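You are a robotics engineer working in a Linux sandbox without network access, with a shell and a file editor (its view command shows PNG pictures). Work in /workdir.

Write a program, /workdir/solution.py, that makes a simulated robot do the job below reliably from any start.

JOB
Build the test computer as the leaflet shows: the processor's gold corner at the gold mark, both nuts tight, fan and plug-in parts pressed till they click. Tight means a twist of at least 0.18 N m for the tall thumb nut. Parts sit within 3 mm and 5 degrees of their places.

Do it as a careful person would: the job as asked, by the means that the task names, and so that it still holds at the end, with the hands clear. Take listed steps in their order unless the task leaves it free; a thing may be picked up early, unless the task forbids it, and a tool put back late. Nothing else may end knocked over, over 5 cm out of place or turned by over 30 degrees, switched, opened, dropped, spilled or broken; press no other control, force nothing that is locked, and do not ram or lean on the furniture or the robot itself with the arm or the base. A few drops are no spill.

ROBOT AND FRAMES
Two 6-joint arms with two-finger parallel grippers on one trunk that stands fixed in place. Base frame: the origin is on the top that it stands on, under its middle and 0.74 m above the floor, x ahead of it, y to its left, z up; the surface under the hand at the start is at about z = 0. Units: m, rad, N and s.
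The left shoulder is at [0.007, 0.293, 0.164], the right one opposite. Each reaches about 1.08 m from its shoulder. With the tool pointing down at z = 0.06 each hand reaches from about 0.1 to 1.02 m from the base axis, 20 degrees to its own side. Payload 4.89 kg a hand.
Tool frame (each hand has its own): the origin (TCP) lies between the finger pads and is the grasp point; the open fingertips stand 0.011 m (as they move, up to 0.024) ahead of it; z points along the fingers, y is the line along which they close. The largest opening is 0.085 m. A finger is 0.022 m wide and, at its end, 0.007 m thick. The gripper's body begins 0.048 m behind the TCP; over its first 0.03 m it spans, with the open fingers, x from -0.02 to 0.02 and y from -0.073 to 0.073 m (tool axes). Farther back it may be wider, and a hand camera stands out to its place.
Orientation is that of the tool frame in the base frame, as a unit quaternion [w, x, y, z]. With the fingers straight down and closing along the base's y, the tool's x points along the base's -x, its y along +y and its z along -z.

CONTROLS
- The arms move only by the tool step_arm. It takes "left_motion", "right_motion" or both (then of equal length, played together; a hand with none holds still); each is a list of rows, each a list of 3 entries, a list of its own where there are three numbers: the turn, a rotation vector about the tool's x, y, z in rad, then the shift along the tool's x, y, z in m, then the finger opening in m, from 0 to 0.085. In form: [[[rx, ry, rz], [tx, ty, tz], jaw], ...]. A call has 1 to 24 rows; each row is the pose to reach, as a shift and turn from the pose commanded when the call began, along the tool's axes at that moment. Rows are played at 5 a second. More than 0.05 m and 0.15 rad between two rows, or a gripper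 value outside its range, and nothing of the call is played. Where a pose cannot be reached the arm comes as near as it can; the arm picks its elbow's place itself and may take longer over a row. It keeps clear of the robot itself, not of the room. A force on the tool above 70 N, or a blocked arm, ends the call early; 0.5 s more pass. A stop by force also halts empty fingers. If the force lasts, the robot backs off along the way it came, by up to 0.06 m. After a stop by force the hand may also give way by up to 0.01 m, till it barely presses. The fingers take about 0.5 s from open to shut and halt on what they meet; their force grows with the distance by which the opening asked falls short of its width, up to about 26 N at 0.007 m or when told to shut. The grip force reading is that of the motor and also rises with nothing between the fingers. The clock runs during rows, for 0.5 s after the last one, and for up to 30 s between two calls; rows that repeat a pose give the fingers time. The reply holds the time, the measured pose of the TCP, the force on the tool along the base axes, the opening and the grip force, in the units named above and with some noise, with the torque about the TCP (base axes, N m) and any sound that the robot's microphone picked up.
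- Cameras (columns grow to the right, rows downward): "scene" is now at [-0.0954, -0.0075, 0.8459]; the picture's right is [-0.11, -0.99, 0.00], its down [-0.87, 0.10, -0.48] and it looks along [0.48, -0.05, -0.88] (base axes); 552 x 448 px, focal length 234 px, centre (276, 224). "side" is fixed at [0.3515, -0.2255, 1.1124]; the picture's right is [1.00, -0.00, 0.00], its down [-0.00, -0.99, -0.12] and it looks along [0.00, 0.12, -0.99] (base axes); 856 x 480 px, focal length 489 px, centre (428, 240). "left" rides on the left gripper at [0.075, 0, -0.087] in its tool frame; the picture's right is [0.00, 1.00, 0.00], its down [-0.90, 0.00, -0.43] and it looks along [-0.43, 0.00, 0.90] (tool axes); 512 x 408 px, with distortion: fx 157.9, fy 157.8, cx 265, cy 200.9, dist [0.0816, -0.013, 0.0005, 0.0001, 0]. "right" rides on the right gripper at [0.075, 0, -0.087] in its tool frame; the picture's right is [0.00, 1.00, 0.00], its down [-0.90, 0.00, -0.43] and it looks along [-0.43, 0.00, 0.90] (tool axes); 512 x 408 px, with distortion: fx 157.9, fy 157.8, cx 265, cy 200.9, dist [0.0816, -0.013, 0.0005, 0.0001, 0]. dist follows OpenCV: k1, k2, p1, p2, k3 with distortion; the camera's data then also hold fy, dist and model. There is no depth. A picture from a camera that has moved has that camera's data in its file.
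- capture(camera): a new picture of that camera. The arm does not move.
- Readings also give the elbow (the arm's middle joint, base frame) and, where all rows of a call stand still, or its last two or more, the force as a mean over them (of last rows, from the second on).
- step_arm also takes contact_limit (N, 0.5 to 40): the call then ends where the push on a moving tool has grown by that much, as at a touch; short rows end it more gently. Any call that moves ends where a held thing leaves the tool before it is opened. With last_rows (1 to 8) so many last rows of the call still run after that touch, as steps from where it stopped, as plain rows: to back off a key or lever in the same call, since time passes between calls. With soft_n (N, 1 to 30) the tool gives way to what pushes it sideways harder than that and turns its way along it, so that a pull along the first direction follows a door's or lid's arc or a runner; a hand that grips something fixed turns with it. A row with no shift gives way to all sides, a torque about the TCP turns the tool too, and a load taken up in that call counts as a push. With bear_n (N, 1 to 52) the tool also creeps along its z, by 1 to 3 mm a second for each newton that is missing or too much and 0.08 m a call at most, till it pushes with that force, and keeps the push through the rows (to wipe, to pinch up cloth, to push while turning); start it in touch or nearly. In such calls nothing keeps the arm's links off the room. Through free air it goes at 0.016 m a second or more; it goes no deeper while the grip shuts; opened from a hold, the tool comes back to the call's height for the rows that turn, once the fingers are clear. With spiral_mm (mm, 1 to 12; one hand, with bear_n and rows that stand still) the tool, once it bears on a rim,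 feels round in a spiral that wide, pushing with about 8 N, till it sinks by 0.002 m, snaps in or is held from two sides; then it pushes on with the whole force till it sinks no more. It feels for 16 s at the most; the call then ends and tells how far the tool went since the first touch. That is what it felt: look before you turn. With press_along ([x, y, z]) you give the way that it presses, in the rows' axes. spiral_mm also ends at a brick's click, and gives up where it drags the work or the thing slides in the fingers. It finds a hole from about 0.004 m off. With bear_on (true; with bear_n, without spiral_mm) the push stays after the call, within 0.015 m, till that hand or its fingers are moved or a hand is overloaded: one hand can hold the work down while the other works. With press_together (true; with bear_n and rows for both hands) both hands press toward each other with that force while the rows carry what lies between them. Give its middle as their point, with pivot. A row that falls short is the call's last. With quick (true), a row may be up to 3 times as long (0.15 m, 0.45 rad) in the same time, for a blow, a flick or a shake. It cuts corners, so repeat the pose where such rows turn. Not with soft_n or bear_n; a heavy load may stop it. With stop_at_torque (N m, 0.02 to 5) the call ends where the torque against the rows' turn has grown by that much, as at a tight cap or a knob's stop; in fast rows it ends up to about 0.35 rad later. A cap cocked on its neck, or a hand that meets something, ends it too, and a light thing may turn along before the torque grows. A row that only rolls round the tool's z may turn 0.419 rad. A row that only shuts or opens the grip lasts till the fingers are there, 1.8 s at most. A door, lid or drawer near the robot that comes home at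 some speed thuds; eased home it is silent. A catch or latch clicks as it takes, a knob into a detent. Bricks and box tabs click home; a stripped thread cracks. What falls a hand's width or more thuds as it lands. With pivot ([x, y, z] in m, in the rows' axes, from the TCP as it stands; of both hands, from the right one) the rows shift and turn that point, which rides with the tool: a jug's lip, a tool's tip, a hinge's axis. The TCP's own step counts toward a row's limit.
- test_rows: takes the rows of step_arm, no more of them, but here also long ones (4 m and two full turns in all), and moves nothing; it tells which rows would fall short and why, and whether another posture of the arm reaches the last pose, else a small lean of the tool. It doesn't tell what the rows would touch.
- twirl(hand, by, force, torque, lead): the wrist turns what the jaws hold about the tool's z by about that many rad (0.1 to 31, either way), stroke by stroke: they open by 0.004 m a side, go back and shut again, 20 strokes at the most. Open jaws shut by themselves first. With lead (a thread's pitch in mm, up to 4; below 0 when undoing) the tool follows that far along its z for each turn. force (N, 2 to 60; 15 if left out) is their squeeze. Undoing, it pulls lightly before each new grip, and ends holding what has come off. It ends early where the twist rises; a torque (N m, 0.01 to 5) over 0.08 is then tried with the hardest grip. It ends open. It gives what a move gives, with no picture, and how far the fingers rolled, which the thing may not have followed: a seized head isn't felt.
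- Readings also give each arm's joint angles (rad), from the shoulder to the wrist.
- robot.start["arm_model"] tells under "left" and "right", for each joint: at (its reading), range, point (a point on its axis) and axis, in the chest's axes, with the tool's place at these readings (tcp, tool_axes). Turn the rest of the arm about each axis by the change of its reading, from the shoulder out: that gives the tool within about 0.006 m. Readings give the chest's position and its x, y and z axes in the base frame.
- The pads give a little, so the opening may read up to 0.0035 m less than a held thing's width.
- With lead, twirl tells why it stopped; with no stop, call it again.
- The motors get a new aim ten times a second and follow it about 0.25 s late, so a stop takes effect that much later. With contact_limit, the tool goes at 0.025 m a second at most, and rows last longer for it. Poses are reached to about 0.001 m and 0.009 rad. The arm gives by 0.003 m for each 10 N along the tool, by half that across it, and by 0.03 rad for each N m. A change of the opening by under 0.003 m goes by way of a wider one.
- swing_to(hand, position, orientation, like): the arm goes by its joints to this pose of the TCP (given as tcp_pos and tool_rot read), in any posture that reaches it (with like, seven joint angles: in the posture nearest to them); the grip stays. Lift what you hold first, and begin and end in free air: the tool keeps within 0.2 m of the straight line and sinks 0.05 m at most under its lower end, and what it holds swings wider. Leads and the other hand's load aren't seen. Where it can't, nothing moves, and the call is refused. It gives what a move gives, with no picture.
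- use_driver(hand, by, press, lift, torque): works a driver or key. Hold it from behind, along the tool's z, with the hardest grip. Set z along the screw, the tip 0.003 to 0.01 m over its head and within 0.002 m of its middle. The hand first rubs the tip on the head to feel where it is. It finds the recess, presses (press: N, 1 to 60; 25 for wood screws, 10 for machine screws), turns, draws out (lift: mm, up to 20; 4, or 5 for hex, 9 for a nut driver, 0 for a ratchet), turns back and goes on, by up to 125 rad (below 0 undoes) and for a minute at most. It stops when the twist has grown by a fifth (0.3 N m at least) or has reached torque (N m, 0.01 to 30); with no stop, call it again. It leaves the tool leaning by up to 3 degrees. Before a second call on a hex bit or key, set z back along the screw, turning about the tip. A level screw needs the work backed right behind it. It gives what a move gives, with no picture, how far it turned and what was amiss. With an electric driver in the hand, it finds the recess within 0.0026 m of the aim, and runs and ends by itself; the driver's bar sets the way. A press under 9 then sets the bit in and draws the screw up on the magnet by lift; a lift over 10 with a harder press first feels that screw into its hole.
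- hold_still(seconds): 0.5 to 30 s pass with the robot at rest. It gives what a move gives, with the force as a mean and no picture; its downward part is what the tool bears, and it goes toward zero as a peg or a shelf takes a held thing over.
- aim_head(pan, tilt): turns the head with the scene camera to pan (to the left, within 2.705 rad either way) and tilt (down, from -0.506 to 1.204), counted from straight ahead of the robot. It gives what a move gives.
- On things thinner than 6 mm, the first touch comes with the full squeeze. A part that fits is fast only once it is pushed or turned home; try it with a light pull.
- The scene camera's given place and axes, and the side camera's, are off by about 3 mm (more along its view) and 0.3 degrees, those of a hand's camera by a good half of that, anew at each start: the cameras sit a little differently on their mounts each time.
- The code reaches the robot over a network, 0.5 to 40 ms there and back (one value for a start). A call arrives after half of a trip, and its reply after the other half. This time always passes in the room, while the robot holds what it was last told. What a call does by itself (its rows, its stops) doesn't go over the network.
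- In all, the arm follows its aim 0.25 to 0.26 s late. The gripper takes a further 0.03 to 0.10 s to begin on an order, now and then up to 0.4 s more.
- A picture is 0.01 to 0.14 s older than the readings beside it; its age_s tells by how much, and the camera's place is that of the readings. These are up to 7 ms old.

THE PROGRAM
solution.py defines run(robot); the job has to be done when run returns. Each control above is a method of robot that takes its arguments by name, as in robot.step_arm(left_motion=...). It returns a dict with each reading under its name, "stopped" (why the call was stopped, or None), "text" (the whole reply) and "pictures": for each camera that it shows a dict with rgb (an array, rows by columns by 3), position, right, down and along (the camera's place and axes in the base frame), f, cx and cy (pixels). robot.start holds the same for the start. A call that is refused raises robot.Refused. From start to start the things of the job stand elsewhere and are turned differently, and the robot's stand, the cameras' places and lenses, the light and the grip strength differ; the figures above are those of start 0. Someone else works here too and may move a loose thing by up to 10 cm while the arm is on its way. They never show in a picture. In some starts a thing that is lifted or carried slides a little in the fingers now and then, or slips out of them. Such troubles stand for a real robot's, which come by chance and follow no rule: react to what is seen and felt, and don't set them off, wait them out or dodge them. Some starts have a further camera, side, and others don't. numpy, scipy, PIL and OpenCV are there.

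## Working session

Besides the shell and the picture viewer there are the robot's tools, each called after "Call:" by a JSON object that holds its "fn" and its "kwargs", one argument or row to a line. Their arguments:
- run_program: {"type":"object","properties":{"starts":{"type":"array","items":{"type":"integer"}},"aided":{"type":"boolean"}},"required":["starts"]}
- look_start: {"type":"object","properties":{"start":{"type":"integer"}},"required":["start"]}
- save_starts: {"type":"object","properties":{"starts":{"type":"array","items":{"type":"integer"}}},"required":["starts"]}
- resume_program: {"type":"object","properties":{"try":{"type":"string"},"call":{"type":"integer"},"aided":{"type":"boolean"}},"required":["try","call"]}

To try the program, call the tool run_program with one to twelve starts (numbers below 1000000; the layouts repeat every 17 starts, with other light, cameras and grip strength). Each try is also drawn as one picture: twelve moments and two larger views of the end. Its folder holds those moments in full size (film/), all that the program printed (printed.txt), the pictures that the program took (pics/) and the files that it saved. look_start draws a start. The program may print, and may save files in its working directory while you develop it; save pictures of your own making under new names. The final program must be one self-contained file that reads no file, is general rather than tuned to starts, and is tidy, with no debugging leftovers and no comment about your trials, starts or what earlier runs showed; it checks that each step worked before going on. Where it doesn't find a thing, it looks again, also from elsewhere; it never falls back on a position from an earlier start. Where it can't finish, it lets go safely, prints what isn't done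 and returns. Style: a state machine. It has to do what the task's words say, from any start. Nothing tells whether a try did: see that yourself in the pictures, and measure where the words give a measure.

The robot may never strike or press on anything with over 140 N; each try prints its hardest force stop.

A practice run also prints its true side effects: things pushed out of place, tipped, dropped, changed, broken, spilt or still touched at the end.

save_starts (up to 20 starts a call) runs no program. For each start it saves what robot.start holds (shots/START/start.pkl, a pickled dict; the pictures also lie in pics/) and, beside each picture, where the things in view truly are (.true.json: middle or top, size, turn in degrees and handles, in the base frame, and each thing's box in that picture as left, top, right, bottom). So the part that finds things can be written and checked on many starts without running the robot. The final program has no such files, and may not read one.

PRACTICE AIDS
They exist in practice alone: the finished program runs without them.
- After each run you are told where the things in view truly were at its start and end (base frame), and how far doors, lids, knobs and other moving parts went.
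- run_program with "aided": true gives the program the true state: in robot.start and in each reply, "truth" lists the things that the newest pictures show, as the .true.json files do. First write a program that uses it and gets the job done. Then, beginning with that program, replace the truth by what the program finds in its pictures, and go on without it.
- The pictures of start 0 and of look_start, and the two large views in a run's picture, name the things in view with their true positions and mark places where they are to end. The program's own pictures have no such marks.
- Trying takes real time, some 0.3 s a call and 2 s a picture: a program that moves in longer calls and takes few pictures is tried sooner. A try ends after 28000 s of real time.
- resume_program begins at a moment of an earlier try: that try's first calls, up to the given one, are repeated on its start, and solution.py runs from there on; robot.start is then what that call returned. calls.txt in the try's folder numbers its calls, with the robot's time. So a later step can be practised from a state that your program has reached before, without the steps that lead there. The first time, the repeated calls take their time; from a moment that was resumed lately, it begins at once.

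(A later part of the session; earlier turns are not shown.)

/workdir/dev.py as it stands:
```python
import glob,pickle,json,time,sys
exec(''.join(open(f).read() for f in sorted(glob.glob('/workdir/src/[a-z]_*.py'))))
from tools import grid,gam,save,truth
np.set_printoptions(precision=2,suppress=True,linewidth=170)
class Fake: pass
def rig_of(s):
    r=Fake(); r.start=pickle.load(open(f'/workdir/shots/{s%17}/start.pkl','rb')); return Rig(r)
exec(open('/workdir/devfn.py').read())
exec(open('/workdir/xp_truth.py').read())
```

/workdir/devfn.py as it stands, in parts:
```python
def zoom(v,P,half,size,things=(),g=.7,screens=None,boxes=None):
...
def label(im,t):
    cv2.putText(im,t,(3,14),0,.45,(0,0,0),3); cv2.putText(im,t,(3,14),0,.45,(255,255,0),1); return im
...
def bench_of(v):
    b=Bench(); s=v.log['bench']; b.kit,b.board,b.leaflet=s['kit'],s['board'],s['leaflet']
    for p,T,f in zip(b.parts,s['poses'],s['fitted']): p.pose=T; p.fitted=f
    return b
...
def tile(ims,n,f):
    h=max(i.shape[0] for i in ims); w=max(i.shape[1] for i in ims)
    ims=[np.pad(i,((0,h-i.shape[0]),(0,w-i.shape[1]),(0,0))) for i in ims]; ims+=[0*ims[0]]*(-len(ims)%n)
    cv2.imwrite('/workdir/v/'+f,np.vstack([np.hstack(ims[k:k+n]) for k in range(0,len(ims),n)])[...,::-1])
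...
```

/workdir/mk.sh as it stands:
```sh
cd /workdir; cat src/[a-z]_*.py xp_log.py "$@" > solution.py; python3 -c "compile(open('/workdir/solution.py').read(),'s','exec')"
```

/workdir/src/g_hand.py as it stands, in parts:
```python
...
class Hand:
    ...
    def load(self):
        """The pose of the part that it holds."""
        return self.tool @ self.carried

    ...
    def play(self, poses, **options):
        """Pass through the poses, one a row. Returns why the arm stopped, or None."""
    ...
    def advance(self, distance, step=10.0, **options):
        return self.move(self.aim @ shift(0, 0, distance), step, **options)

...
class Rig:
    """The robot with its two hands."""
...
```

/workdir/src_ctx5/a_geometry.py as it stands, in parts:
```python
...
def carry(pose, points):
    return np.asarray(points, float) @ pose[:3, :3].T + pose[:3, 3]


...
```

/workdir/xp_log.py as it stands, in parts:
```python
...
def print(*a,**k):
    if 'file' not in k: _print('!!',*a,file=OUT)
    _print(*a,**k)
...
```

```bash
cd /workdir && ls runs | tail -12; for s in 2 6; do echo "== $s"; python3 lg2.py 013_start$s 'memory' ; done
```

```text
010_start13
010_start5
010_start7
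011_start0
012_start0
012_start10
012_start13
012_start6
013_start10
013_start13
013_start2
013_start6
== 2
 r w6 o22 c4.7+3.4 tip[0 0 21.] z[-0.3 0 -0.9] y[0 1 0.] -> r w6 o22 c4.7+2.9 tip[0 0 21.] z[-0.3 0 -0.9] y[0 1 0.]
 load True [-0.3 0.3 0.1 -0 0.1 0.2] [1.04, 1.17] e-t[0.8 0.1 -0.1] y-91 t0
   ins est(0.0 0.4) e-t(0.6 0.1 -0.3) t0: T:8.6 b5:7.0 b10:4.5 b16:0.1* F [-3.5 -1.2 15.7]
 r w6 o22 c9.4+2.0 tip[35 0 27.] z[0 0 -1.] y[0 1 0.] -> r w6 o9 c9.4+6.4 tip[35 0 27.] z[0 0 -1.] y[0 1 0.]
 load True [-0.6 1.1 0.1 -1.6 -0.2 -0.2] [0.76, 0.48] e-t[0.5 -0.1 -0 ] y-91 t5
   ins est(0.5 -0.3) e-t(0.6 -0.4 -0.4) t2: T:7.7 b5:6.2 b10:4.2 b16:3.6 b22:3.4 F [4.9 3.5 3.9]
 load True [-0.1 0.7 -0.1 -1 -0.2 -0 ] [0.80, 0.59] e-t[0.4 0.6 0.1] y-90 t2
   ins est(0.4 0.1) e-t(0.5 0.6 -0.5) t2: T:8.9 b5:8.0 b10:5.2 b16:1.5 b22:1.1 F [2.7 4.1 7.8]
 load True [0.1 0.6 1 -0.9 -1.3 0.3] [0.59, 0.60] e-t[-0.9 0.3 -0.6] y-90 t1
   ins est(-0.5 1.4) e-t(-0.5 0.7 -1.1) t4: T:7.8 b5:7.0 b10:4.0 b16:1.3 b22:0.7 F [1.9 2.9 5. ]
 load True [-0.4 -0.9 0.3 1.4 -0.8 -0.3] [0.74, 0.55] e-t[-0.5 1 -0.4] y-91 t3
   ins est(-0.1 -0.6) e-t(0.0 0.6 -0.6) t1: T:8.0 b5:6.5 b10:4.5 b16:1.1 b22:0.7 F [1.1 0.2 8. ]
 load True [-1.4 0.4 2.3 -0.6 -2.5 0.1] [0.77, 0.34] e-t[-1.1 0.1 -0.4] y-91 t1
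   ins est(0.8 -0.0) e-t(-0.1 0.5 -1.6) t3: T:6.4 b5:6.1 b10:2.8 b16:1.2 b22:0.9 F [1.8 0. 4.9]
 load True [-0.2 0.5 0.8 -0.8 -1.2 0 ] [0.78, 0.61] e-t[0.7 1 -0.1] y-91 t1
   ins est(-1.2 0.5) e-t(0.6 0.6 -1.4) t5: T:3.8 b5:3.7 b10:1.8 b16:1.6 b22:1.3 F [0.9 1.3 5.1]
!! memory module 2: it does not go in
set_down memory module 2 #172
 r w34 o50 c14.2+3.9 tip[35 -0 16.] z[0 -1 0.] y[-0 -0 -1.] -> l w6 o9 c5.2+7.8 tip[-0 0 27.] z[0 0 -1.] y[0 1 0.] PASS
hand_over memory module 2 #192
 load True [-0.1 -0.6 -0.5 1.3 -0.1 0.1] [0.79, 0.98] e-t[-0.2 -0.5 0.2] y-90 t0
   ins est(0.8 0.2) e-t(0.8 -0.1 -0.1) t2: T:9.4 b5:7.9 b10:5.0 b16:0.3* F [ 3.1 0.5 15.4]
 r w6 o22 c8.3+2.9 tip[4 0 31.] z[-0.3 0 -0.9] y[0 1 0.] -> r w6 o9 c8.3+7.3 tip[4 0 31.] z[-0.3 0 -0.9] y[0 1 0.]
!! memory module 3: the left hand was stopped on its way
set_down memory module 3 #243
 r w34 o50 c6.7+5.4 tip[0 -2 16.] z[0 -1 0.] y[-0 -0 -1.] -> l w6 o9 c9.4+7.8 tip[35 0 27.] z[0 0 -1.] y[0 1 0.] PASS
hand_over memory module 3 #262
 load True [-2.3 -0.2 2.6 0.7 -3.8 0.1] [0.96, 1.16] e-t[0.2 -0.7 0.2] y-90 t4
   ins est(0.5 -1.1) e-t(0.5 -0.1 -0.6) t2: T:6.6 T:8.2 b5:6.8 b10:3.7 b16:0.9 b22:0.2 F [ 2.5 -1.8 10.8]
 load True [-1 -0.8 1.5 1.2 -2.1 -0.1] [1.02, 1.10] e-t[0.3 0.3 -0.2] y-90 t1
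   ins est(0.3 -0.5) e-t(0.4 -0.2 -1.1) t3: T:6.6 b5:6.0 b10:3.5 b16:0.9 b22:0.2 F [ 2. -3.2 9.3]
 load True [-0.6 -0.3 1.4 1.1 -1.7 -0.1] [0.83, 1.10] e-t[0 0.4 -0.7] y-90 t0
   ins est(0.4 1.0) e-t(0.4 -0.1 -0.8) t3: T:6.5 b5:6.0 b10:3.7 b16:0.9 b22:0.2 F [ 1.7 -2.6 11.2]
 load True [-0.9 -0.6 1.6 1.6 -1.7 -0.5] [0.52, 1.12] e-t[-0 0.6 -0.2] y-90 t1
   ins est(0.0 -1.6) e-t(0.2 -0.2 -0.7) t7: T:7.4 b5:5.5 b10:4.6 b16:0.9 b22:-0.2* F [ 0.2 1.4 20. ]
 astray 3.4 3.3
 r w6 o22 c8.3+3.4 tip[4 0 31.] z[-0.3 0 -0.9] y[0 1 0.] -> r w6 o9 c8.3+7.3 tip[4 0 31.] z[-0.3 0 -0.9] y[0 1 0.]
straighten memory module 3 #361
 astray 7.3 3.4
!! memory module 3: there is no room to take it
 astray 7.4 3.7
!! memory module 3: there is no room to take it
 astray 7.3 3.7
!! memory module 3: there is no room to take it
 astray 7.4 3.6
!! memory module 3: there is no room to take it
 astray 7.4 3.7
!! memory module 3: there is no room to take it
 astray 7.3 3.6
!! memory module 3: there is no room to take it
 astray 7.4 3.4
 r w6 o22 c5.5+3.1 tip[2 0 25.] z[-0.3 0 -0.9] y[0 1 0.] -> r w6 o12 c5.5+4.6 tip[2 0 25.] z[-0.3 0 -0.9] y[0 1 0.]
 load True [0 0.1 0.2 0 -0.1 0.5] [0.86, -0.00] e-t[-0.2 0.5 -0.6] y-90 t1
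   ins est(0.5 0.7) e-t(0.4 0.1 -0.3) t0: T:8.1 b5:6.9 b10:4.9 b16:3.9 b22:0.3* F [-2.2 -3.5 19.4]
== 6
 r w6 o22 c2.3+2.7 tip[0 0 16.] z[0 0 -1.] y[0 1 0.] -> r w6 o22 c2.3+1.9 tip[0 0 16.] z[0 0 -1.] y[0 1 0.]
 load True [-0.5 0.3 0.7 0.1 -0.4 0.5] [0.77, 1.05] e-t[0.8 0.5 -0.7] y-90 t0
   ins est(0.4 0.1) e-t(0.6 0.3 -0.4) t0: T:7.3 b5:6.2 b10:4.4 b16:-0.2* F [-2.1 -2.2 18.2]
 r w6 o22 c5.2+1.9 tip[-0 0 27.] z[0 0 -1.] y[0 1 0.] -> r w6 o9 c5.2+6.4 tip[-0 0 27.] z[0 0 -1.] y[0 1 0.]
 load True [-0.1 2.7 0.4 -4 0.1 0.3] [0.32, 0.90] e-t[0.3 0.3 -0.7] y-90 t5
   ins est(-0.0 0.6) e-t(0.2 0.1 -1.0) t1: T:6.8 b5:5.4 b10:3.8 b16:2.8 b22:2.7 F [3.4 2.7 0.3]
 load True [0.1 0.1 0.1 0.3 -0.4 -0.1] [0.50, 0.90] e-t[-0.1 0.2 -0.7] y-90 t0
   ins est(-0.1 0.1) e-t(0.3 0.6 -0.6) t0: T:7.8 b5:7.0 b10:4.1 b16:0.1* F [-1.5 -0.8 16.6]
 r w6 o22 c5.2+2.3 tip[-0 0 27.] z[0 0 -1.] y[0 1 0.] -> r w6 o9 c5.2+6.3 tip[-0 0 27.] z[0 0 -1.] y[0 1 0.]
 load True [0.3 1.9 0.7 -3 0.3 0.3] [0.61, 1.19] e-t[0.4 0.2 -1.3] y-90 t4
   ins est(0.3 0.2) e-t(0.6 0.3 -1.3) t1: T:7.0 b5:6.1 b10:3.4 b16:-0.5* F [-2.6 0.9 16.7]
 r w6 o22 c7.3+2.4 tip[18 0 27.] z[0 0 -1.] y[0 1 0.] -> r w6 o9 c7.3+6.2 tip[18 0 27.] z[0 0 -1.] y[0 1 0.]
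 load True [0.5 1.1 0.9 -1.6 0.3 0.4] [0.63, 0.47] e-t[-0.2 -0.8 -0.3] y-90 t5
   ins est(0.4 -0.1) e-t(0.1 -0.2 -0.8) t1: T:8.5 b5:8.0 b10:4.3 b16:3.8 b22:3.5 F [3.5 2.1 8.5]
 load True [0.3 0.5 0.1 -0.7 -0.2 -0.3] [0.90, 0.37] e-t[0.2 -0 -0.4] y-90 t1
   ins est(-0.2 -0.2) e-t(-0.2 0.6 -0.4) t0: T:9.2 b5:7.8 b10:4.9 b16:0.2* F [-5.4 -1. 14. ]
```

```bash
cd /workdir && grep -n "bear_n': 2[0-9]\|bear_n': 16" runs/013_start*/detail.txt | cut -c1-330 | sed 's/  */ /g' | head -40
```

```text
runs/013_start10/detail.txt:30: #66 r t113 [ 0.4 0.1 0.3 0. -0.3 0.1] e-t[ 0.7 0.1 -0.3] y-90 t0 F [-1.2 -1. 16. ] {'bear_n': 16} o5.8 ['heard: snap']
runs/013_start10/detail.txt:61: #97 r t157 [ 0.3 1. 4.4 0.4 -0. -0.2] e-t[ 0.7 -0. -1.2] y-90 t1 F [ 0.2 0.5 16.1] {'bear_n': 16} o6.0 
runs/013_start10/detail.txt:62: #98 r t159 [ 0.6 1.4 4.1 0.5 -0.3 -0.2] e-t[ 0.9 0.3 -0.5] y-91 t1 F [ 2. 1.2 20.4] {'bear_n': 22} o6.0 
runs/013_start10/detail.txt:80: #114 r t179 [-0.1 1.2 3.5 0. -0.2 -0.1] e-t[ 1.1 0.2 -1.1] y-90 t1 F [-5.1 -1.4 14.8] {'bear_n': 16} o6.0 
runs/013_start10/detail.txt:81: #115 r t181 [-0. 2. 3. 0.1 -0.2 -0.1] e-t[ 0.2 1. -0.6] y-90 t3 F [-6. 0.6 19.7] {'bear_n': 22} o6.0 
runs/013_start10/detail.txt:97: #129 r t198 [ 0.4 2. 4.6 0.2 -0.3 -0. ] e-t[ 1.2 -0.2 0. ] y-90 t1 F [ 0.3 -0.9 16.4] {'bear_n': 16} o6.0 
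runs/013_start10/detail.txt:98: #130 r t201 [ 0.1 2.5 3.7 0.3 -0.3 0.1] e-t[ 0.9 0.3 -0.9] y-90 t3 F [-2.4 0.1 22.1] {'bear_n': 22} o6.0 
runs/013_start10/detail.txt:128: #158 r t236 [ 0.4 -0.3 -0. -0. 0.1 0. ] e-t[ 1.2 0.5 -0.7] y-90 t0 F [-0.5 -0.2 16.3] {'bear_n': 16} o6.0 ['heard: snap']
runs/013_start10/detail.txt:158: #187 r t284 [-0.5 0.5 -0.7 0. 0.1 -0. ] e-t[-0.4 -0.1 -1.4] y-90 t1 F [-3.7 -2.2 13.2] {'bear_n': 16} o6.1 ['heard: snap']
runs/013_start10/detail.txt:190: #230 r t350 [ 1.9 0.5 5.4 0.2 -0.1 -0.1] e-t[ 0.7 -0.8 -0.2] y-89 t2 F [-1.4 0.5 16.4] {'bear_n': 16} o6.0 
runs/013_start10/detail.txt:191: #231 r t352 [ 2.1 0.7 5.2 0.2 -0.2 -0.1] e-t[ 0.9 -0.6 -0.5] y-90 t2 F [-0.8 0. 21.3] {'bear_n': 22} o6.0 
runs/013_start10/detail.txt:207: #245 r t369 [-0. 0.6 -0.9 0.1 -0.3 -0.1] e-t[ 0.3 0.3 -1.5] y-90 t1 F [-2.2 0.6 14.5] {'bear_n': 16} o6.0 ['heard: snap']
runs/013_start10/detail.txt:256: #292 l t446 [-0.1 0.3 -0.3 0.2 0.3 -0. ] e-t[ 0.2 0.7 -0.7] y-90 t1 F [-3.3 4.8 14.9] {'bear_n': 16} o12.1 ['heard: snap']
runs/013_start10/detail.txt:317: #356 r t571 [ 0.2 1.8 -1.4 0.7 0.3 4.7] e-t[ 0.7 0.8 -3.2] y-92 t11 F [ 0.8 3.8 13. ] {'bear_n': 16} o16.7 
runs/013_start10/detail.txt:318: #357 r t574 [-0.2 0.4 -5.6 0.4 0.3 4.6] e-t[ 0.3 0.5 -5.4] y-91 t1 F [-0.4 -2.7 19.9] {'bear_n': 22} o16.7 ['heard: snap']
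runs/013_start13/detail.txt:32: #60 r t110 [ 0.8 0.3 0.3 0.1 -0.2 0. ] e-t[ 0.9 0.4 -0.3] y-90 t0 F [-0.7 0.8 14.5] {'bear_n': 16} o6.1 ['heard: snap']
runs/013_start13/detail.txt:64: #93 r t158 [-0.3 0.3 0.4 0. -0.1 0.2] e-t[-0.2 0.5 -0.1] y-90 t0 F [-2. -2.3 15.9] {'bear_n': 16} o5.9 ['heard: snap']
runs/013_start13/detail.txt:107: #144 r t227 [ 0.4 0.1 0.6 0.1 -0.3 0.1] e-t[0.3 0.1 0. ] y-90 t0 F [-2.9 2.2 13.7] {'bear_n': 16} o5.8 ['heard: snap']
runs/013_start13/detail.txt:137: #172 r t271 [ 0.4 -0.2 2.8 -0. 0.1 -0.1] e-t[ 0.5 -0.1 -0.8] y-90 t1 F [-1.7 -1.6 16.6] {'bear_n': 16} o6.2 
runs/013_start13/detail.txt:138: #173 r t274 [ 0.6 -0.4 -0.4 -0. -0.5 -0. ] e-t[ 0.6 -0.3 -0.9] y-90 t1 F [-1.8 -1.3 18. ] {'bear_n': 22} o6.2 ['heard: snap']
runs/013_start13/detail.txt:187: #220 l t357 [-0.3 0.5 -0.1 0.1 0.3 -0.3] e-t[-0.2 0.3 0.4] y-91 t0 F [-2.7 0.4 15.1] {'bear_n': 16} o12.0 ['heard: snap']
runs/013_start2/detail.txt:33: #64 r t118 [-0.2 0.4 0.1 -0.3 0.2 -0.2] e-t[ 0.5 0.9 -0.4] y-90 t0 F [-3.5 -1.2 15.7] {'bear_n': 16} o6.2 ['heard: snap']
runs/013_start2/detail.txt:65: #96 r t170 [ 1.2 0.7 3.6 0. -0. -0.3] e-t[ 0.4 -0.1 -0.9] y-91 t2 F [-1.2 -0.2 16.2] {'bear_n': 16} o5.9 
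runs/013_start2/detail.txt:66: #97 r t173 [ 1.5 0.8 3.4 0.2 -0. -0.2] e-t[ 0.7 -0. -1.1] y-91 t2 F [-1.7 2.3 21.8] {'bear_n': 22} o5.9 
runs/013_start2/detail.txt:81: #110 r t187 [ 1.4 0.5 1.5 -0.2 -0.1 -0.1] e-t[ 0.5 0.7 -2. ] y-90 t2 F [ 2.6 0.1 17.6] {'bear_n': 16} o5.9 
runs/013_start2/detail.txt:82: #111 r t190 [ 1.4 1. 1.1 -0. -0.2 -0.1] e-t[ 0.4 1.2 -1.5] y-90 t2 F [-1.1 2.3 19.1] {'bear_n': 22} o5.9 
runs/013_start2/detail.txt:97: #124 r t206 [ 0.9 2.5 1.3 -0.1 -0. -0.4] e-t[ 0.3 1.2 -2.2] y-91 t5 F [-1.4 -0.1 17.1] {'bear_n': 16} o5.9 
runs/013_start2/detail.txt:98: #125 r t208 [ 0.6 3.1 0.7 -0.1 -0.1 -0.3] e-t[-0.1 1.9 -1.9] y-91 t6 F [-3.1 -0.9 21.5] {'bear_n': 22} o5.9 
runs/013_start2/detail.txt:112: #137 r t222 [ 0.9 -0.1 1.1 0.3 -0.5 0. ] e-t[ 0.1 0.5 -1.4] y-90 t2 F [ 3.2 -0.5 16.3] {'bear_n': 16} o5.9 
runs/013_start2/detail.txt:113: #138 r t225 [ 0.8 0.6 0.7 0.3 -0.6 -0.1] e-t[-0.1 1.2 -1.9] y-90 t2 F [ 1.1 -0.9 21.5] {'bear_n': 22} o5.9 
runs/013_start2/detail.txt:126: #149 r t237 [ 1.6 0.8 1.2 0.2 -0.3 -0.1] e-t[-0.1 0.4 -2.3] y-90 t3 F [-1.9 0.3 14. ] {'bear_n': 16} o5.9 
runs/013_start2/detail.txt:127: #150 r t240 [ 1.5 1.2 0.9 0.2 -0.4 -0.1] e-t[-0.3 0.8 -2.7] y-91 t3 F [-3.6 -1.1 23.1] {'bear_n': 22} o5.9 
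runs/013_start2/detail.txt:145: #166 r t260 [-0.4 0.9 1.6 0.2 -0. 0.2] e-t[ 1. 0.4 -4. ] y-90 t5 F [ 0.7 -0.7 14.3] {'bear_n': 16} o5.9 
runs/013_start2/detail.txt:146: #167 r t263 [-0.1 1.2 1.3 0.1 -0.3 0.2] e-t[ 1.2 0.8 -3.2] y-90 t5 F [ 0.9 -1.2 21.8] {'bear_n': 22} o5.9 
runs/013_start2/detail.txt:193: #219 l t362 [ 0.7 -1.3 0.3 -0.4 -0.1 -0.1] e-t[ 0.8 -0.7 -0.2] y-90 t2 F [ 3.1 0.5 15.4] {'bear_n': 16} o6.0 ['heard: snap']
runs/013_start2/detail.txt:284: #298 l t518 [ 1.4 -0.4 0.9 -0.3 -0.2 -0.1] e-t[ 0.4 -0.1 -1.6] y-90 t2 F [ 3. -0.7 15.8] {'bear_n': 16} o6.0 ['hardest press of base, trunk or arm so far: 41 N', 'stops so far: 1']
runs/013_start2/detail.txt:285: #299 l t520 [ 1.5 -1.7 0.2 -0.3 -0.4 0. ] e-t[ 0.5 -0.4 -2.3] y-90 t4 F [ 1.2 0.9 22.1] {'bear_n': 22} o6.0 ['hardest press of base, trunk or arm so far: 41 N', 'stops so far: 1']
runs/013_start2/detail.txt:300: #311 l t534 [ 1.4 -1.2 0.9 -0.3 -0.1 0.2] e-t[ 0.6 -0.6 -2.6] y-90 t3 F [ 1.8 -1.1 16.9] {'bear_n': 16} o6.0 ['hardest press of base, trunk or arm so far: 41 N', 'stops so far: 1']
runs/013_start2/detail.txt:301: #312 l t537 [ 1.3 -1.9 0.2 -0.3 -0.2 0.2] e-t[ 0.3 -1.3 -2.3] y-90 t4 F [ 1. 0. 19.8] {'bear_n': 22} o6.0 ['hardest press of base, trunk or arm so far: 41 N', 'stops so far: 1']
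runs/013_start2/detail.txt:318: #326 l t554 [ 1.6 -0.5 0.9 -0.5 -0.3 -0.1] e-t[ 0.6 -0.1 -1.6] y-90 t3 F [ 2.5 -0.4 15.1] {'bear_n': 16} o6.0 ['hardest press of base, trunk or arm so far: 41 N', 'stops so far: 1']
```

```bash
cd /workdir && cat u4.py; ls runs/013_start6; cat runs/013_start6/printed.txt | head -5; cat runs/013_start6/*.txt | grep -i "memory" | grep -v "^ \|^inspect\|^judge\|^plan\|^approach\|^grasp\|^carry\|^aim\|^insert\|^push\|^rele\|^check\|^next" | head -20
```

```text
import pickle,numpy as np
for s in (0,5,7,13):
    d=pickle.load(open(f'/workdir/runs/010_start{s}/log.pkl','rb')); last=None; B=d['board'][:3,3]
    print('==',s)
    for l in d['log']:
        m=[(int(t['centre'][1]*1e3-B[1]),int(t['centre'][2]*1e3),t['tilt']) for t in l['truth'] or [] if t['name']=='memory module' and t['centre'][1]*1e3-B[1]>-135 and t['centre'][2]<.045]
        if m and m!=last and len(m)>=len(last or []): print(l['n'],l['tag'],m); last=m
calls.txt
detail.txt
film
film.png
log.pkl
pics
printed.txt
solution.py
buzzer: there is no clear spot for it
buzzer: there is no clear spot for it
buzzer: there is no clear spot for it
buzzer: there is no clear spot for it
buzzer: there is no clear spot for it
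withdraw memory module 2 #111 t173 real327
withdraw memory module 4 #191 t288 real500
```

```bash
cd /workdir && cat > u5.py <<'E'
import pickle,sys,numpy as np
for run in sys.argv[1:]:
    d=pickle.load(open(f'/workdir/runs/{run}/log.pkl','rb')); last={}; B=d['board'][:3,3]
    print('==',run)
    for l in d['log']:
        for t in l['truth'] or []:
            if t['name']=='memory module' and -135<t['centre'][1]*1e3-B[1]<-40 and t['centre'][2]<.045:
                y=t['centre'][1]*1e3-B[1]; k=int(round((-58-y)/20)); m=(round(y+58+20*k),round(t['centre'][2]*1e3),t['tilt'])
                if k not in last or abs(last[k][2]-m[2])>=1 or abs(last[k][1]-m[1])>1: print('  ',l['n'],l['tag'],'| mod',k+1,m); last[k]=m
E
python3 u5.py 013_start2 013_start6 013_start10 013_start13 | cut -c1-90
```

```text
== 013_start2
   68 check memory module 1 | mod 1 (0, 39, 0)
   99 push_home memory module 2 | mod 2 (1, 43, 2)
   113 push_home memory module 2 | mod 2 (0, 41, 2)
   127 push_home memory module 2 | mod 2 (1, 42, 4)
   140 push_home memory module 2 | mod 2 (-1, 41, 1)
   152 push_home memory module 2 | mod 2 (0, 42, 3)
   169 push_home memory module 2 | mod 2 (0, 44, 5)
   223 check memory module 2 | mod 1 (0, 39, 2)
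   223 check memory module 2 | mod 2 (-1, 39, 2)
   252 inspect memory module 3 | mod 2 (-1, 39, 1)
   301 push_home memory module 3 | mod 3 (-1, 41, 2)
   314 push_home memory module 3 | mod 3 (-1, 41, 3)
   345 check memory module 3 | mod 3 (-2, 41, 6)
   366 check memory module 3 | mod 3 (3, 41, 13)
   431 check memory module 4 | mod 4 (0, 39, 0)
   479 check network card | mod 3 (3, 41, 14)
== 013_start6
   72 check memory module 1 | mod 1 (1, 39, 0)
   110 push_home memory module 2 | mod 2 (2, 42, 1)
   126 check memory module 2 | mod 1 (1, 39, 1)
   126 check memory module 2 | mod 2 (1, 39, 1)
   159 check memory module 3 | mod 2 (3, 39, 9)
   159 check memory module 3 | mod 3 (1, 39, 2)
   190 push_home memory module 4 | mod 2 (3, 39, 8)
   190 push_home memory module 4 | mod 4 (2, 43, 1)
   207 check memory module 4 | mod 3 (2, 39, 7)
   207 check memory module 4 | mod 4 (0, 39, 1)
   238 aim network card | mod 4 (0, 39, 0)
   252 check network card | mod 3 (2, 39, 6)
== 013_start10
   70 check memory module 1 | mod 1 (1, 39, 1)
   89 aim memory module 2 | mod 1 (1, 39, 0)
   100 push_home memory module 2 | mod 2 (3, 43, 1)
   117 push_home memory module 2 | mod 2 (2, 42, 3)
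   132 push_home memory module 2 | mod 2 (2, 43, 2)
   162 check memory module 2 | mod 1 (2, 39, 7)
   162 check memory module 2 | mod 2 (0, 39, 1)
   180 aim memory module 3 | mod 1 (2, 39, 6)
   191 check memory module 3 | mod 2 (0, 39, 0)
   191 check memory module 3 | mod 3 (2, 39, 1)
   233 push_home memory module 4 | mod 4 (2, 44, 2)
   249 check memory module 4 | mod 4 (1, 39, 0)
   361 check buzzer | mod 1 (2, 39, 5)
   481 check memory module 1 | mod 2 (-1, 39, 2)
   498 check memory module 1 | mod 1 (1, 39, 2)
== 013_start13
   64 check memory module 1 | mod 1 (1, 39, 0)
   97 check memory module 2 | mod 1 (3, 39, 9)
   97 check memory module 2 | mod 2 (1, 39, 0)
   148 check memory module 3 | mod 2 (3, 39, 6)
   148 check memory module 3 | mod 3 (1, 39, 0)
   177 check memory module 4 | mod 4 (1, 39, 1)
   257 aim buzzer | mod 4 (1, 39, 0)
   269 check buzzer | mod 1 (2, 39, 3)
```

```bash
cd /workdir && sed -n '/^def tip_depth/,$p' src/b_shape.py src/a_geometry.py | head -70; grep -n "def tip_depth" -B12 src/*.py | head -40; W=170 sh lg.sh 013_start6 'insert memory module 3' 'plan memory module 4'; sed -n '/^release memory module 3/,/^next_part/p' runs/013_start6/detail.txt | cut -c1-200
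```

```text
def tip_depth(opening):
    """How far the fingertips stand ahead of the TCP."""
    return np.sqrt(57.5 ** 2 - (37 - (WIDE - opening) / 2) ** 2) - 33


def fingers(opening):
    """The pads and their backs."""
    tip, half = tip_depth(opening), opening / 2
    one = (block((-11, 11), (half, half + 7.2), (tip - 38, tip)) + block((-8, 8), (half + 7, half + 11.6), (tip - 9, tip - 3.3))
           + block((-8, 8), (half + 7, half + 13.1), (tip - 40, tip - 7.3)))
    return one + one.at(turn(Z, 180))


def fingertips(opening):
    return np.array([(11 * i, opening / 2 * j, tip_depth(opening)) for i in (-1, 1) for j in (-1, 1)])


def knuckles(opening):
    tip, half = tip_depth(opening), opening / 2
    swing = np.arcsin(37 / 57.5) - np.arcsin((37 - (WIDE - opening) / 2) / 57.5)
    elbow = np.array([0, 30.6 + 31.8 * np.cos(swing - 0.13), -83.5 + 31.8 * np.sin(swing - 0.13)])
    inner, outer = np.array([0, half + 7.7, tip - 44.5]), np.array([0, half + 25.7, tip - 51])
    one = (beam((0, 13.2, -77.5), inner, 6, 17.5, -3, X) + beam(elbow, outer, 6, 13.5, 5, X)
           + beam(inner, outer, 7.5, 10, 6, X) + beam((0, 30.6, -83.5), elbow, 7, 13.5, 6, X))
    return one + one.at(turn(Z, 180))


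@functools.lru_cache(maxsize=200)
def hand_boxes(opening):
    return fingers(opening) + knuckles(opening) + PALM + CAMERA_BODY
import functools
import itertools

import cv2
import numpy as np
from scipy import ndimage
from scipy.spatial.transform import Rotation

# ----------------------------------------------------------------------------
# Poses and solids
# ----------------------------------------------------------------------------

X, Y, Z = np.eye(3)
SAME = np.eye(4)


def frame(rot=None, at=(0, 0, 0)):
    pose = np.eye(4)
    if rot is not None:
        pose[:3, :3] = rot
    pose[:3, 3] = at
    return pose


def shift(x, y, z):
    return frame(None, (x, y, z))


def turn(axis, degrees):
    return frame(cv2.Rodrigues(np.radians(degrees) * np.asarray(axis, float))[0])


def twist(six):
    """The pose for a shift (mm) and a rotation vector (degrees)."""
    return frame(cv2.Rodrigues(np.radians(six[3:6]))[0], six[:3])


def untwist(pose):
    return np.r_[pose[:3, 3], Rotation.from_matrix(pose[:3, :3]).as_rotvec(degrees=True)]

src/b_shape.py-149-# ----------------------------------------------------------------------------
src/b_shape.py-150-# The hand
src/b_shape.py-151-# ----------------------------------------------------------------------------
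src/b_shape.py-152-
src/b_shape.py-153-WIDE = 85.0
src/b_shape.py-154-DOWN = turn(Y, 180)
src/b_shape.py-155-MOUNT = shift(75, 0, -87) @ turn(Y, -25.52) @ turn(Z, 90)
src/b_shape.py-156-PALM = (block((-12, 12), (-22, 22), (-70, -48)) + block((-19, 19), (-40, 40), (-100, -66))
src/b_shape.py-157-        + rod((0, 0, -150), (0, 0, -97), 39) + block((-59, -33), (-18, 18), (-119, -83)))
src/b_shape.py-158-CAMERA_BODY = (block((-21, 21), (-16, 16), (-26, 3)).at(MOUNT) + beam((30, 0, -135), (80, 0, -105), 7, 8, y_hint=Y))
src/b_shape.py-159-
src/b_shape.py-160-
src/b_shape.py:161:def tip_depth(opening):
insert memory module 3 #145 t220
 #146 r [-1.6 -0.7 10.3 0.1 0.2 -0.1] e-t[0.7 -0.4 -1.3] y-90 t1 F [-0.5 0.2 0.3] o6.0
 #147 r [-1.7 -0.6 11.7 0.1 0.2 -0.1] e-t[0.6 -0.3 -0.9] y-90 t1 F [0.8 0.4 0.4] o6.0
 #148 r [-0.7 0.4 11.5 0.1 0.2 0.5] e-t[0.6 -0.3 -1.1] y-89 t1 F [0 0 -0.2] o6.0
 #149 r [-0.9 -0.7 11.2 0.1 0.2 0] e-t[0.4 0.6 -1.4] y-90 t1 F [0.2 -0.4 0.3] o6.0
 #150 r [-0.7 -0.2 11.6 0 0.2 0] e-t[0.6 0.1 -1] y-90 t0 F [0.4 0.2 0.2] o6.0
 #151 r [0 0.2 12.1 -0.2 0.2 -0.1] e-t[0.3 0.6 -1.5] y-90 t0 F [-0.1 0.4 -0.4] o6.0
 #152 r [0.3 0.2 7 -0.2 0.1 0] e-t[0.5 0.6 -1.6] y-90 t0 F [0.2 1.2 -0.5] o6.0 ["TOUCH
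 #153 r [0.3 0.1 6.1 -0.2 0.2 -0.1] e-t[0.6 0.5 -1.5] y-90 t0 F [-1.1 -0.1 2.8] {b5} o6.0
 #154 r [0.4 0.5 3.4 0.1 0.2 0] e-t[0.7 0.8 -1.2] y-90 t0 F [1.7 2.9 7.6] {b10} o6.0
 #155 r [0.4 0.4 -0.5 0 0.1 -0.1] e-t[0.6 0.7 -1.1] y-90 t1 F [-2.6 0.9 16.7] {b16} o6.0 [heard: snap]
check memory module 3 #158 t240
 measure memory module 3 1.07 [0.4 1.2 -0.1 0 0 -0.1] [1.00, 0.40] tilt 0 e-t[0.9 1 -0.7] y-90 t2
 measure memory module 3 1.07 [0.5 5.3 -1 9.7 -0.4 0] [1.00, 0.40] tilt 0 e-t[0.8 1 -0.7] y-90 t2
inspect memory module 4 #160 t240
judge memory module 4 #166 t249
release memory module 3 #155 t236 real422
     #156 r t237 [ 0.5  0.4 -0.5 -0.3 -0.1 -0.1] e-t[ 0.7  0.8 -1.1] y-90 t2 F [ 1.2 -0.4  5.8]  o6.0 
     #157 r t239 [ 0.4  0.6 -0.5 -0.2  0.1 -0.1] e-t[ 0.6  1.  -1.1] y-90 t2 F [-0.  -0.1  0.3]  o9.9 
     #158 r t240 [ 329.7 -179.3  116.5] F [ 0.2 -1.2 -1.4]  o9.9 
check memory module 3 #158 t240 real427
    board [0.01, -0.56, 0.12] [-0.6, -0.19, -0.07]
    measure memory module 3 1.07 [ 0.4  1.2 -0.1  0.  -0.  -0.1] ['1.00', '0.40'] tilt 0  e-t[ 0.9  1.  -0.7] y-90 t2
    measure memory module 3 1.07 [ 0.5  5.3 -1.   9.7 -0.4  0. ] ['1.00', '0.40'] tilt 0  e-t[ 0.8  1.  -0.7] y-90 t2
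next_part memory module 3 #160 t240 real429
```

```bash
cd /workdir && sed -n '150,162p' runs/013_start6/calls.txt | cut -c1-260; ls *.py
```

```text
150 227.6 s step_arm
151 228.9 s step_arm
152 230.3 s step_arm
153 231.4 s step_arm
154 233.9 s step_arm
155 236.5 s step_arm
156 237.4 s step_arm
157 238.7 s step_arm
158 240.2 s step_arm
159 240.2 s capture
160 240.2 s capture
161 245.3 s step_arm
162 246.7 s step_arm
ba.py
base0.py
dbg.py
dev.py
devfn.py
e1.py
e2.py
e3.py
e4.py
ed.py
fake.py
lg2.py
m1.py
m2.py
m3.py
m4.py
m5.py
m6.py
m7.py
q1.py
q10.py
q2.py
q3.py
q4.py
q5.py
q6.py
q7.py
q8.py
q9.py
r1.py
r2.py
r3.py
r4.py
r5.py
s1.py
s2.py
s3.py
solution.py
t2.py
t_find.py
t_plan.py
tools.py
u1.py
u2.py
u3.py
u4.py
u5.py
u6.py
u7.py
u8.py
w1.py
w2.py
w3.py
w4.py
w5.py
w6.py
w7.py
w8.py
xp1.py
xp2.py
xp3.py
xp4.py
xp5.py
xp6.py
xp_common.py
xp_log.py
xp_truth.py
```

```bash
cd /workdir && cat > xp7.py <<'E'

def run(robot):
    rig=Rig(robot); h=rig.right
    def show(tag,r=None):
        r=r or rig.last
        print(tag,'o%.1f'%h.opening,h.tool[:3,3].round(1),h.force,[(round(t['centre'][1]*1e3,1),t['tilt']) for t in r.get('truth') or [] if t['name']=='memory module' and t['centre'][2]<.045 and t['centre'][1]>-0.21])
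    h.jaw=0
    h.play([h.aim]*2); show('eased')
    o=h.opening
    for k in (3.6,):
        h.jaw=o+k; h.play([h.aim]*1); show('open %.1f'%h.jaw)
        h.play([h.aim]*2); show('again')
    for k in range(4):
        h.advance(-2.5); show('up')
    h.advance(-30); show('up')
E
sh mk.sh xp7.py
```

```text
(no output)
```

Call:
{"fn": "resume_program", "kwargs": {
  "try": "013_start6",
  "call": 155,
  "aided": true
}}

```text
start 6: the program ran to its end; ended at 244 s after 8 calls; force stops 0; side effects: none; picture: runs/014_start6/film.png
truly, at the start (base frame, m): salvaged processor middle [0.265, 0.105, 0.02], turned -90.0 degrees; copper block middle [0.265, 0.175, 0.022], turned -90.0 degrees; finned cooler middle [0.209, 0.267, 0.029], turned 159.0 degrees; backup battery middle [0.191, -0.292, 0.009], turned -75.0 degrees; tall thumb nut middle [0.449, 0.037, 0.027], turned -82.0 degrees; tall thumb nut middle [0.4, 0.184, 0.027], turned -180.0 degrees; cooling fan middle [0.336, 0.287, 0.019], turned -170.0 degrees; memory module middle [0.315, -0.314, 0.025], turned -90.0 degrees; memory module middle [0.315, -0.274, 0.025], turned -90.0 degrees; memory module middle [0.315, -0.354, 0.025], turned -90.0 degrees; memory module middle [0.315, -0.394, 0.025], turned -90.0 degrees; network card middle [0.495, -0.083, 0.014], turned 167.0 degrees; buzzer middle [0.543, 0.33, 0.012], turned -96.0 degrees; disk drive middle [0.45, 0.24, 0.058], turned -90.0 degrees; leaflet middle [0.669, -0.105, 0.133], turned -92.0 degrees; computer kitting board middle [0.375, -0.085, 0.016], turned -90.0 degrees
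truly, at the end (base frame, m): salvaged processor middle [0.265, 0.105, 0.02], turned -90.0 degrees; copper block middle [0.265, 0.175, 0.022], turned -90.0 degrees; finned cooler middle [0.209, 0.267, 0.029], turned 159.0 degrees; backup battery middle [0.191, -0.292, 0.009], turned -75.0 degrees; tall thumb nut middle [0.449, 0.037, 0.027], turned -82.0 degrees; tall thumb nut middle [0.4, 0.184, 0.027], turned -180.0 degrees; cooling fan middle [0.336, 0.287, 0.019], turned -170.0 degrees; memory module middle [0.332, -0.143, 0.039], turned -90.0 degrees; memory module middle [0.331, -0.161, 0.039], turned -90.0 degrees; memory module middle [0.331, -0.183, 0.039], turned -90.0 degrees; memory module middle [0.315, -0.394, 0.025], turned -90.0 degrees; network card middle [0.495, -0.083, 0.014], turned 167.0 degrees; buzzer middle [0.543, 0.33, 0.012], turned -96.0 degrees; disk drive middle [0.45, 0.24, 0.058], turned -90.0 degrees; computer kitting board middle [0.375, -0.085, 0.016], turned -90.0 degrees; computer test bed middle [0.33, -0.085, 0.031], turned -90.0 degrees
eased o5.8 [ 331.2 -181.4   73.3] [-2.5  1.2 16.6] [(-143.0, 1), (-163.0, 0), (-183.0, 1)]
open 9.4 o10.0 [ 331.2 -181.3   73.3] [0.  0.2 0.2] [(-143.0, 1), (-161.0, 9), (-183.0, 2)]
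again o10.0 [ 331.2 -181.3   73.3] [-0.1 -0.1  0.1] [(-143.0, 1), (-161.0, 9), (-183.0, 2)]
up o10.0 [ 330.2 -182.5   70.3] [-0.4 -0.3  0.2] [(-143.0, 1), (-161.0, 9), (-183.0, 2)]
up o10.0 [ 330.3 -182.2   72.2] [ 0.2  0.4 -0.3] [(-143.0, 1), (-161.0, 9), (-183.0, 2)]
up o10.0 [ 330.4 -182.2   75.5] [ 0.   0.3 -0.5] [(-143.0, 1), (-161.0, 9), (-183.0, 2)]
up o10.0 [ 330.2 -181.6   78.3] [-1.   0.2  0. ] [(-143.0, 1), (-161.0, 9), (-183.0, 2)]
up o10.0 [ 329.8 -179.9  106.7] [ 0.  -0.5  0. ] [(-143.0, 1), (-161.0, 9), (-183.0, 2)]
```

```bash
cd /workdir && cat > xp7.py <<'E'

def run(robot):
    rig=Rig(robot); h=rig.right
    def show(tag,r=None):
        r=r or rig.last
        print(tag,'o%.1f g%.1f'%(h.opening,r['right_grasp_force']),h.tool[:3,3].round(1),h.force,[(round(t['centre'][1]*1e3,1),t['tilt']) for t in r.get('truth') or [] if t['name']=='memory module' and t['centre'][2]<.045 and t['centre'][1]>-0.21])
    h.jaw=0
    h.play([h.aim]*2); show('eased')
    for j in (3.6,7.2):
        h.jaw=j; h.play([h.aim]*2); show('open %.1f'%h.jaw)
    for k in range(3):
        h.advance(-3.5); show('up')
    h.advance(-30); show('up')
    for j in (0,9.4,20,16,13,10,7,9,12,15.5,19):
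        h.jaw=j; h.play([h.aim]*2); print(j,round(h.opening,1),rig.last['time_s'])
E
sh mk.sh xp7.py
```

```text
(no output)
```

Call:
{"fn": "resume_program", "kwargs": {
  "try": "013_start6",
  "call": 155,
  "aided": true
}}

```text
start 6: the program ran to its end; ended at 254 s after 18 calls; force stops 0; side effects: none; picture: runs/015_start6/film.png
truly, at the start (base frame, m): salvaged processor middle [0.265, 0.105, 0.02], turned -90.0 degrees; copper block middle [0.265, 0.175, 0.022], turned -90.0 degrees; finned cooler middle [0.209, 0.267, 0.029], turned 159.0 degrees; backup battery middle [0.191, -0.292, 0.009], turned -75.0 degrees; tall thumb nut middle [0.449, 0.037, 0.027], turned -82.0 degrees; tall thumb nut middle [0.4, 0.184, 0.027], turned -180.0 degrees; cooling fan middle [0.336, 0.287, 0.019], turned -170.0 degrees; memory module middle [0.315, -0.314, 0.025], turned -90.0 degrees; memory module middle [0.315, -0.274, 0.025], turned -90.0 degrees; memory module middle [0.315, -0.354, 0.025], turned -90.0 degrees; memory module middle [0.315, -0.394, 0.025], turned -90.0 degrees; network card middle [0.495, -0.083, 0.014], turned 167.0 degrees; buzzer middle [0.543, 0.33, 0.012], turned -96.0 degrees; disk drive middle [0.45, 0.24, 0.058], turned -90.0 degrees; leaflet middle [0.669, -0.105, 0.133], turned -92.0 degrees; computer kitting board middle [0.375, -0.085, 0.016], turned -90.0 degrees
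truly, at the end (base frame, m): salvaged processor middle [0.265, 0.105, 0.02], turned -90.0 degrees; copper block middle [0.265, 0.175, 0.022], turned -90.0 degrees; finned cooler middle [0.209, 0.267, 0.029], turned 159.0 degrees; backup battery middle [0.191, -0.292, 0.009], turned -75.0 degrees; tall thumb nut middle [0.449, 0.037, 0.027], turned -82.0 degrees; tall thumb nut middle [0.4, 0.184, 0.027], turned -180.0 degrees; cooling fan middle [0.336, 0.287, 0.019], turned -170.0 degrees; memory module middle [0.332, -0.143, 0.039], turned -90.0 degrees; memory module middle [0.331, -0.162, 0.039], turned -90.0 degrees; memory module middle [0.331, -0.183, 0.039], turned -90.0 degrees; memory module middle [0.315, -0.394, 0.025], turned -90.0 degrees; network card middle [0.495, -0.083, 0.014], turned 167.0 degrees; disk drive middle [0.45, 0.24, 0.058], turned -90.0 degrees; computer kitting board middle [0.375, -0.085, 0.016], turned -90.0 degrees; computer test bed middle [0.33, -0.085, 0.031], turned -90.0 degrees; leaflet middle [0.669, -0.105, 0.133], turned -92.0 degrees
eased o5.8 g30.2 [ 331.2 -181.4   73.3] [-2.5  1.2 16.6] [(-143.0, 1), (-163.0, 0), (-183.0, 1)]
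open 3.6 o5.8 g8.9 [ 331.2 -181.2   73.3] [-0.3  0.6  0.4] [(-143.0, 1), (-163.0, 0), (-183.0, 2)]
open 7.2 o7.8 g0.1 [ 331.2 -181.2   73.3] [-0.1 -0.1  0. ] [(-143.0, 1), (-162.0, 5), (-183.0, 2)]
up o7.8 g0.0 [ 330.2 -182.4   71.3] [-0.4 -0.3  0.2] [(-143.0, 1), (-162.0, 5), (-183.0, 2)]
up o7.8 g0.3 [ 330.4 -182.4   74.3] [ 0.2  0.5 -0.2] [(-143.0, 1), (-162.0, 5), (-183.0, 1)]
up o7.8 g0.1 [ 330.2 -182.2   78. ] [ 0.4 -0.1  0.3] [(-143.0, 1), (-162.0, 5), (-183.0, 1)]
up o7.8 g0.1 [ 329.8 -180.4  108.2] [ 0.2 -0.5  0.1] [(-143.0, 1), (-162.0, 5), (-183.0, 1)]
0 0.0 244.0
9.4 10.1 245.1
20 19.8 246.2
16 16.0 247.2
13 12.9 248.1
10 9.9 249.0
7 6.9 250.1
9 9.5 251.0
12 11.6 252.4
15.5 15.7 253.3
19 18.4 254.3
```

```bash
cd /workdir && cat devfn.py | head -70; python3 - <<'E'
import pickle
d=pickle.load(open('/workdir/runs/013_start2/log.pkl','rb'))
for i,l in enumerate(d['log']):
    if 340<l['n']<380: print(i,l['n'],l['tag'],l['side'])
print([t for t in d['log'][-1]['truth'] if 'memory' in t['name']][:1])
E
```

```text
def zoom(v,P,half,size,things=(),g=.7,screens=None,boxes=None):
    P=np.array(P,float); d=unit(P-v.eye); dist=norm(P-v.eye); up=v.pose[:3,1]
    r=unit(np.cross(up,d)); dn=np.cross(d,r)
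    t=(np.arange(size)+.5)/size*2*half-half; U,V=np.meshgrid(t,t)
    im=gam(np.clip(v.sample(v.rgb,v.project(P+U[...,None]*r+V[...,None]*dn),cv2.INTER_CUBIC),0,255),g).copy()
    def put(Q,col):
        Q=Q-v.eye; s=dist/np.maximum(Q@d,1e-3)
        for a,b in zip((Q@r*s+half)/(2*half)*size,(Q@dn*s+half)/(2*half)*size):
            if 0<=a<size and 0<=b<size: im[int(b),int(a)]=col
    for sh,T in things:
        e=sh.edges_from(carry(inverse(T),v.eye)); e=e[v.sees(carry(T,e[:,:3]),screens)]
        for k in (-.3,-.15,0,.15,.3): put(carry(T,e[:,:3]+k*e[:,3:6]),(255,0,255))
    if boxes is not None: put(wire(boxes),(255,255,0))
    return im
def label(im,t):
    cv2.putText(im,t,(3,14),0,.45,(0,0,0),3); cv2.putText(im,t,(3,14),0,.45,(255,255,0),1); return im
def wire(B,n=40):
    out=[]
    for T,h in zip(B.poses,B.halves):
        for k in range(3):
            for a,b in itertools.product((-1,1),repeat=2):
                p=np.zeros((n,3)); p[:,k]=np.linspace(-1,1,n); p[:,k-1]=a; p[:,k-2]=b; out.append(carry(T,p*h))
    return np.vstack(out)
def fitdims(views,make,x0,T,slack=2.,reaches=(2,1.5,1.2,1.2),screens=None):
    x=np.array(x0,float); slack=np.broadcast_to(slack,x.shape)
    for reach in reaches:
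        sh=make(*x); D=[]
        for k in range(len(x)):
            for h in (1e-3,-1e-3):
                s2=make(*(x+h*np.eye(len(x))[k]))
                if s2.edges.shape==sh.edges.shape: break
            D.append((s2.edges[:,:3]-sh.edges[:,:3])/h)
        D=np.array(D); idx={tuple(p):i for i,p in enumerate(sh.edges[:,:3])}
        J=[];E=[];W=[]
        for n_,v in enumerate(views):
            Tv=T[n_] if isinstance(T,list) else T
            pts,found,nrm,ln,cl,off=match_edges(v,sh,Tv,reach,screens)
            if not len(pts): continue
            ii=[idx[tuple(p)] for p in pts]; p0=v.project(carry(Tv,pts))
            J.append(np.array([((v.project(carry(Tv,pts+.01*d[ii]))-p0)*nrm).sum(1)/.01 for d in D]).T); E.append(-off); W.append(ln*cl)
        J,E,W=np.vstack(J),np.concatenate(E),np.concatenate(W); dx=0*x
        for wd in (reach,.5*reach,.35*reach,.3*reach):
            w=W/(1+((E+J@dx)/wd)**2)**2; N=J.T@(J*w[:,None])+np.diag(1/slack**2); dx=-np.linalg.solve(N,J.T@(E*w)+(x-x0)/slack**2)
        x=x+dx
    return x,float(np.round(np.median(abs(E+J@dx)),2))
def posed(sh,T):
    s=Shape(); s.boxes=sh.boxes.at(T); e=sh.edges.copy(); e[:,:3]=carry(T,e[:,:3])
    for k in (3,6,9): e[:,k:k+3]=e[:,k:k+3]@T[:3,:3].T
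    s.edges=e; return s
def fitboth(views,make,x0,T0,slack=1.5,reaches=(3,2.5,2,1.5,1.2,1.2),ps=(3,3,3,5,5,5),screens=None):
    n=len(x0); x,e=fitdims(views,lambda *x: posed(make(*x[:n]),nudged(T0,x[n:])),list(x0)+[0]*6,SAME,np.r_[np.broadcast_to(slack,n),ps],reaches,screens)
    return x[:n],nudged(T0,x[n:]),e
def load(run):
    """views of a logged run, with the final calibration"""
    d=pickle.load(open(glob.glob(f'/workdir/runs/{run}/log.pkl')[0],'rb')); r=Fake(); r.start=d['start']; rig=Rig(r); V=[]
    for l in d['log']:
        for h in rig.hands:
            s=l['hands'][h.side]; h.tool=h.aim=s['tool']; h.opening=s['opening']; h.joints=s['joints']; h.mount=d['mounts'][h.side]
        h=getattr(rig,l['side']); v=View(l['picture'],h,l['tool'],h.other.arm.links(h.other.joints)+h.arm.links(h.joints)[:4]); v.tag=l['tag']; v.log=l; V.append(v)
    for v in V[1::-1]: v.hand.white=v.grey()
    return V,rig,d
def bench_of(v):
    b=Bench(); s=v.log['bench']; b.kit,b.board,b.leaflet=s['kit'],s['board'],s['leaflet']
    for p,T,f in zip(b.parts,s['poses'],s['fitted']): p.pose=T; p.fitted=f
    return b
PAL=np.array([(0,200,0),(255,0,0),(0,0,255),(0,255,255),(255,128,0),(255,255,0),(255,150,200),(90,110,160),(200,200,200),(0,0,0)],np.float32)
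def feat(v,blur=.9):
    g=v.grain(blur); hsv=np.dstack([(np.angle(g)%(2*np.pi))/2/np.pi*180,np.full(g.shape,255),abs(g)*255]).astype(np.uint8)
    return np.hstack([v.rgb.astype(np.uint8),(v.colours.astype(np.float32)@PAL).astype(np.uint8),cv2.cvtColor(hsv,cv2.COLOR_HSV2RGB)])
83 345 check memory module 3 left
84 346 check memory module 3 right
85 349 inspect memory module 3 right
86 352 inspect memory module 3 right
87 355 approach memory module 3 right
88 366 check memory module 3 right
89 368 inspect memory module 3 right
90 370 inspect memory module 3 right
91 372 inspect memory module 3 right
92 374 inspect memory module 3 right
93 376 inspect memory module 3 right
94 378 inspect memory module 3 right
[{'name': 'memory module', 'centre': [0.232, -0.143, 0.039], 'size': [0.006, 0.133, 0.034], 'yaw': -90.0, 'tilt': 2, 'foot_top_z': [0.022, 0.056]}]
```

```bash
cd /workdir && export OMP_NUM_THREADS=1 OPENBLAS_NUM_THREADS=1 && cat > y1.py <<'E'
from dev import *
V,rig,d=load('013_start2')
ims=[]
for i in (83,85,86):
    v=V[i]; b=bench_of(v)
    print([ (t['centre'],t['tilt'],t['foot_top_z']) for t in v.log['truth'] if 'memory' in t['name']])
    P=carry(b.board,(2,-98,35))
    ims.append(label(zoom(v,P,85,520),str(i)))
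tile(ims,'y1',3) if 'tile' in dir() else None
E
grep -n "def tile" -A8 dev.py; python3 y1.py; ls v | tail -3
```

```text
[([0.231, -0.143, 0.039], 2, [0.022, 0.056]), ([0.231, -0.164, 0.039], 1, [0.022, 0.056]), ([0.232, -0.185, 0.041], 6, [0.022, 0.059]), ([0.215, -0.394, 0.025], 1, [0.008, 0.042])]
[([0.231, -0.143, 0.039], 2, [0.022, 0.056]), ([0.231, -0.164, 0.039], 1, [0.022, 0.056]), ([0.232, -0.185, 0.041], 6, [0.022, 0.059]), ([0.215, -0.394, 0.025], 1, [0.008, 0.042])]
[([0.231, -0.143, 0.039], 2, [0.022, 0.056]), ([0.231, -0.164, 0.039], 1, [0.022, 0.056]), ([0.232, -0.185, 0.041], 6, [0.022, 0.059]), ([0.215, -0.394, 0.025], 1, [0.008, 0.042])]
u2b.png
u3.png
u6.pngTraceback (most recent call last):
  File "/workdir/y1.py", line 9, in <module>
    tile(ims,'y1',3) if 'tile' in dir() else None
    ~~~~^^^^^^^^^^^^
  File "<string>", line 86, in tile
TypeError: unsupported operand type(s) for %: 'int' and 'str'
```

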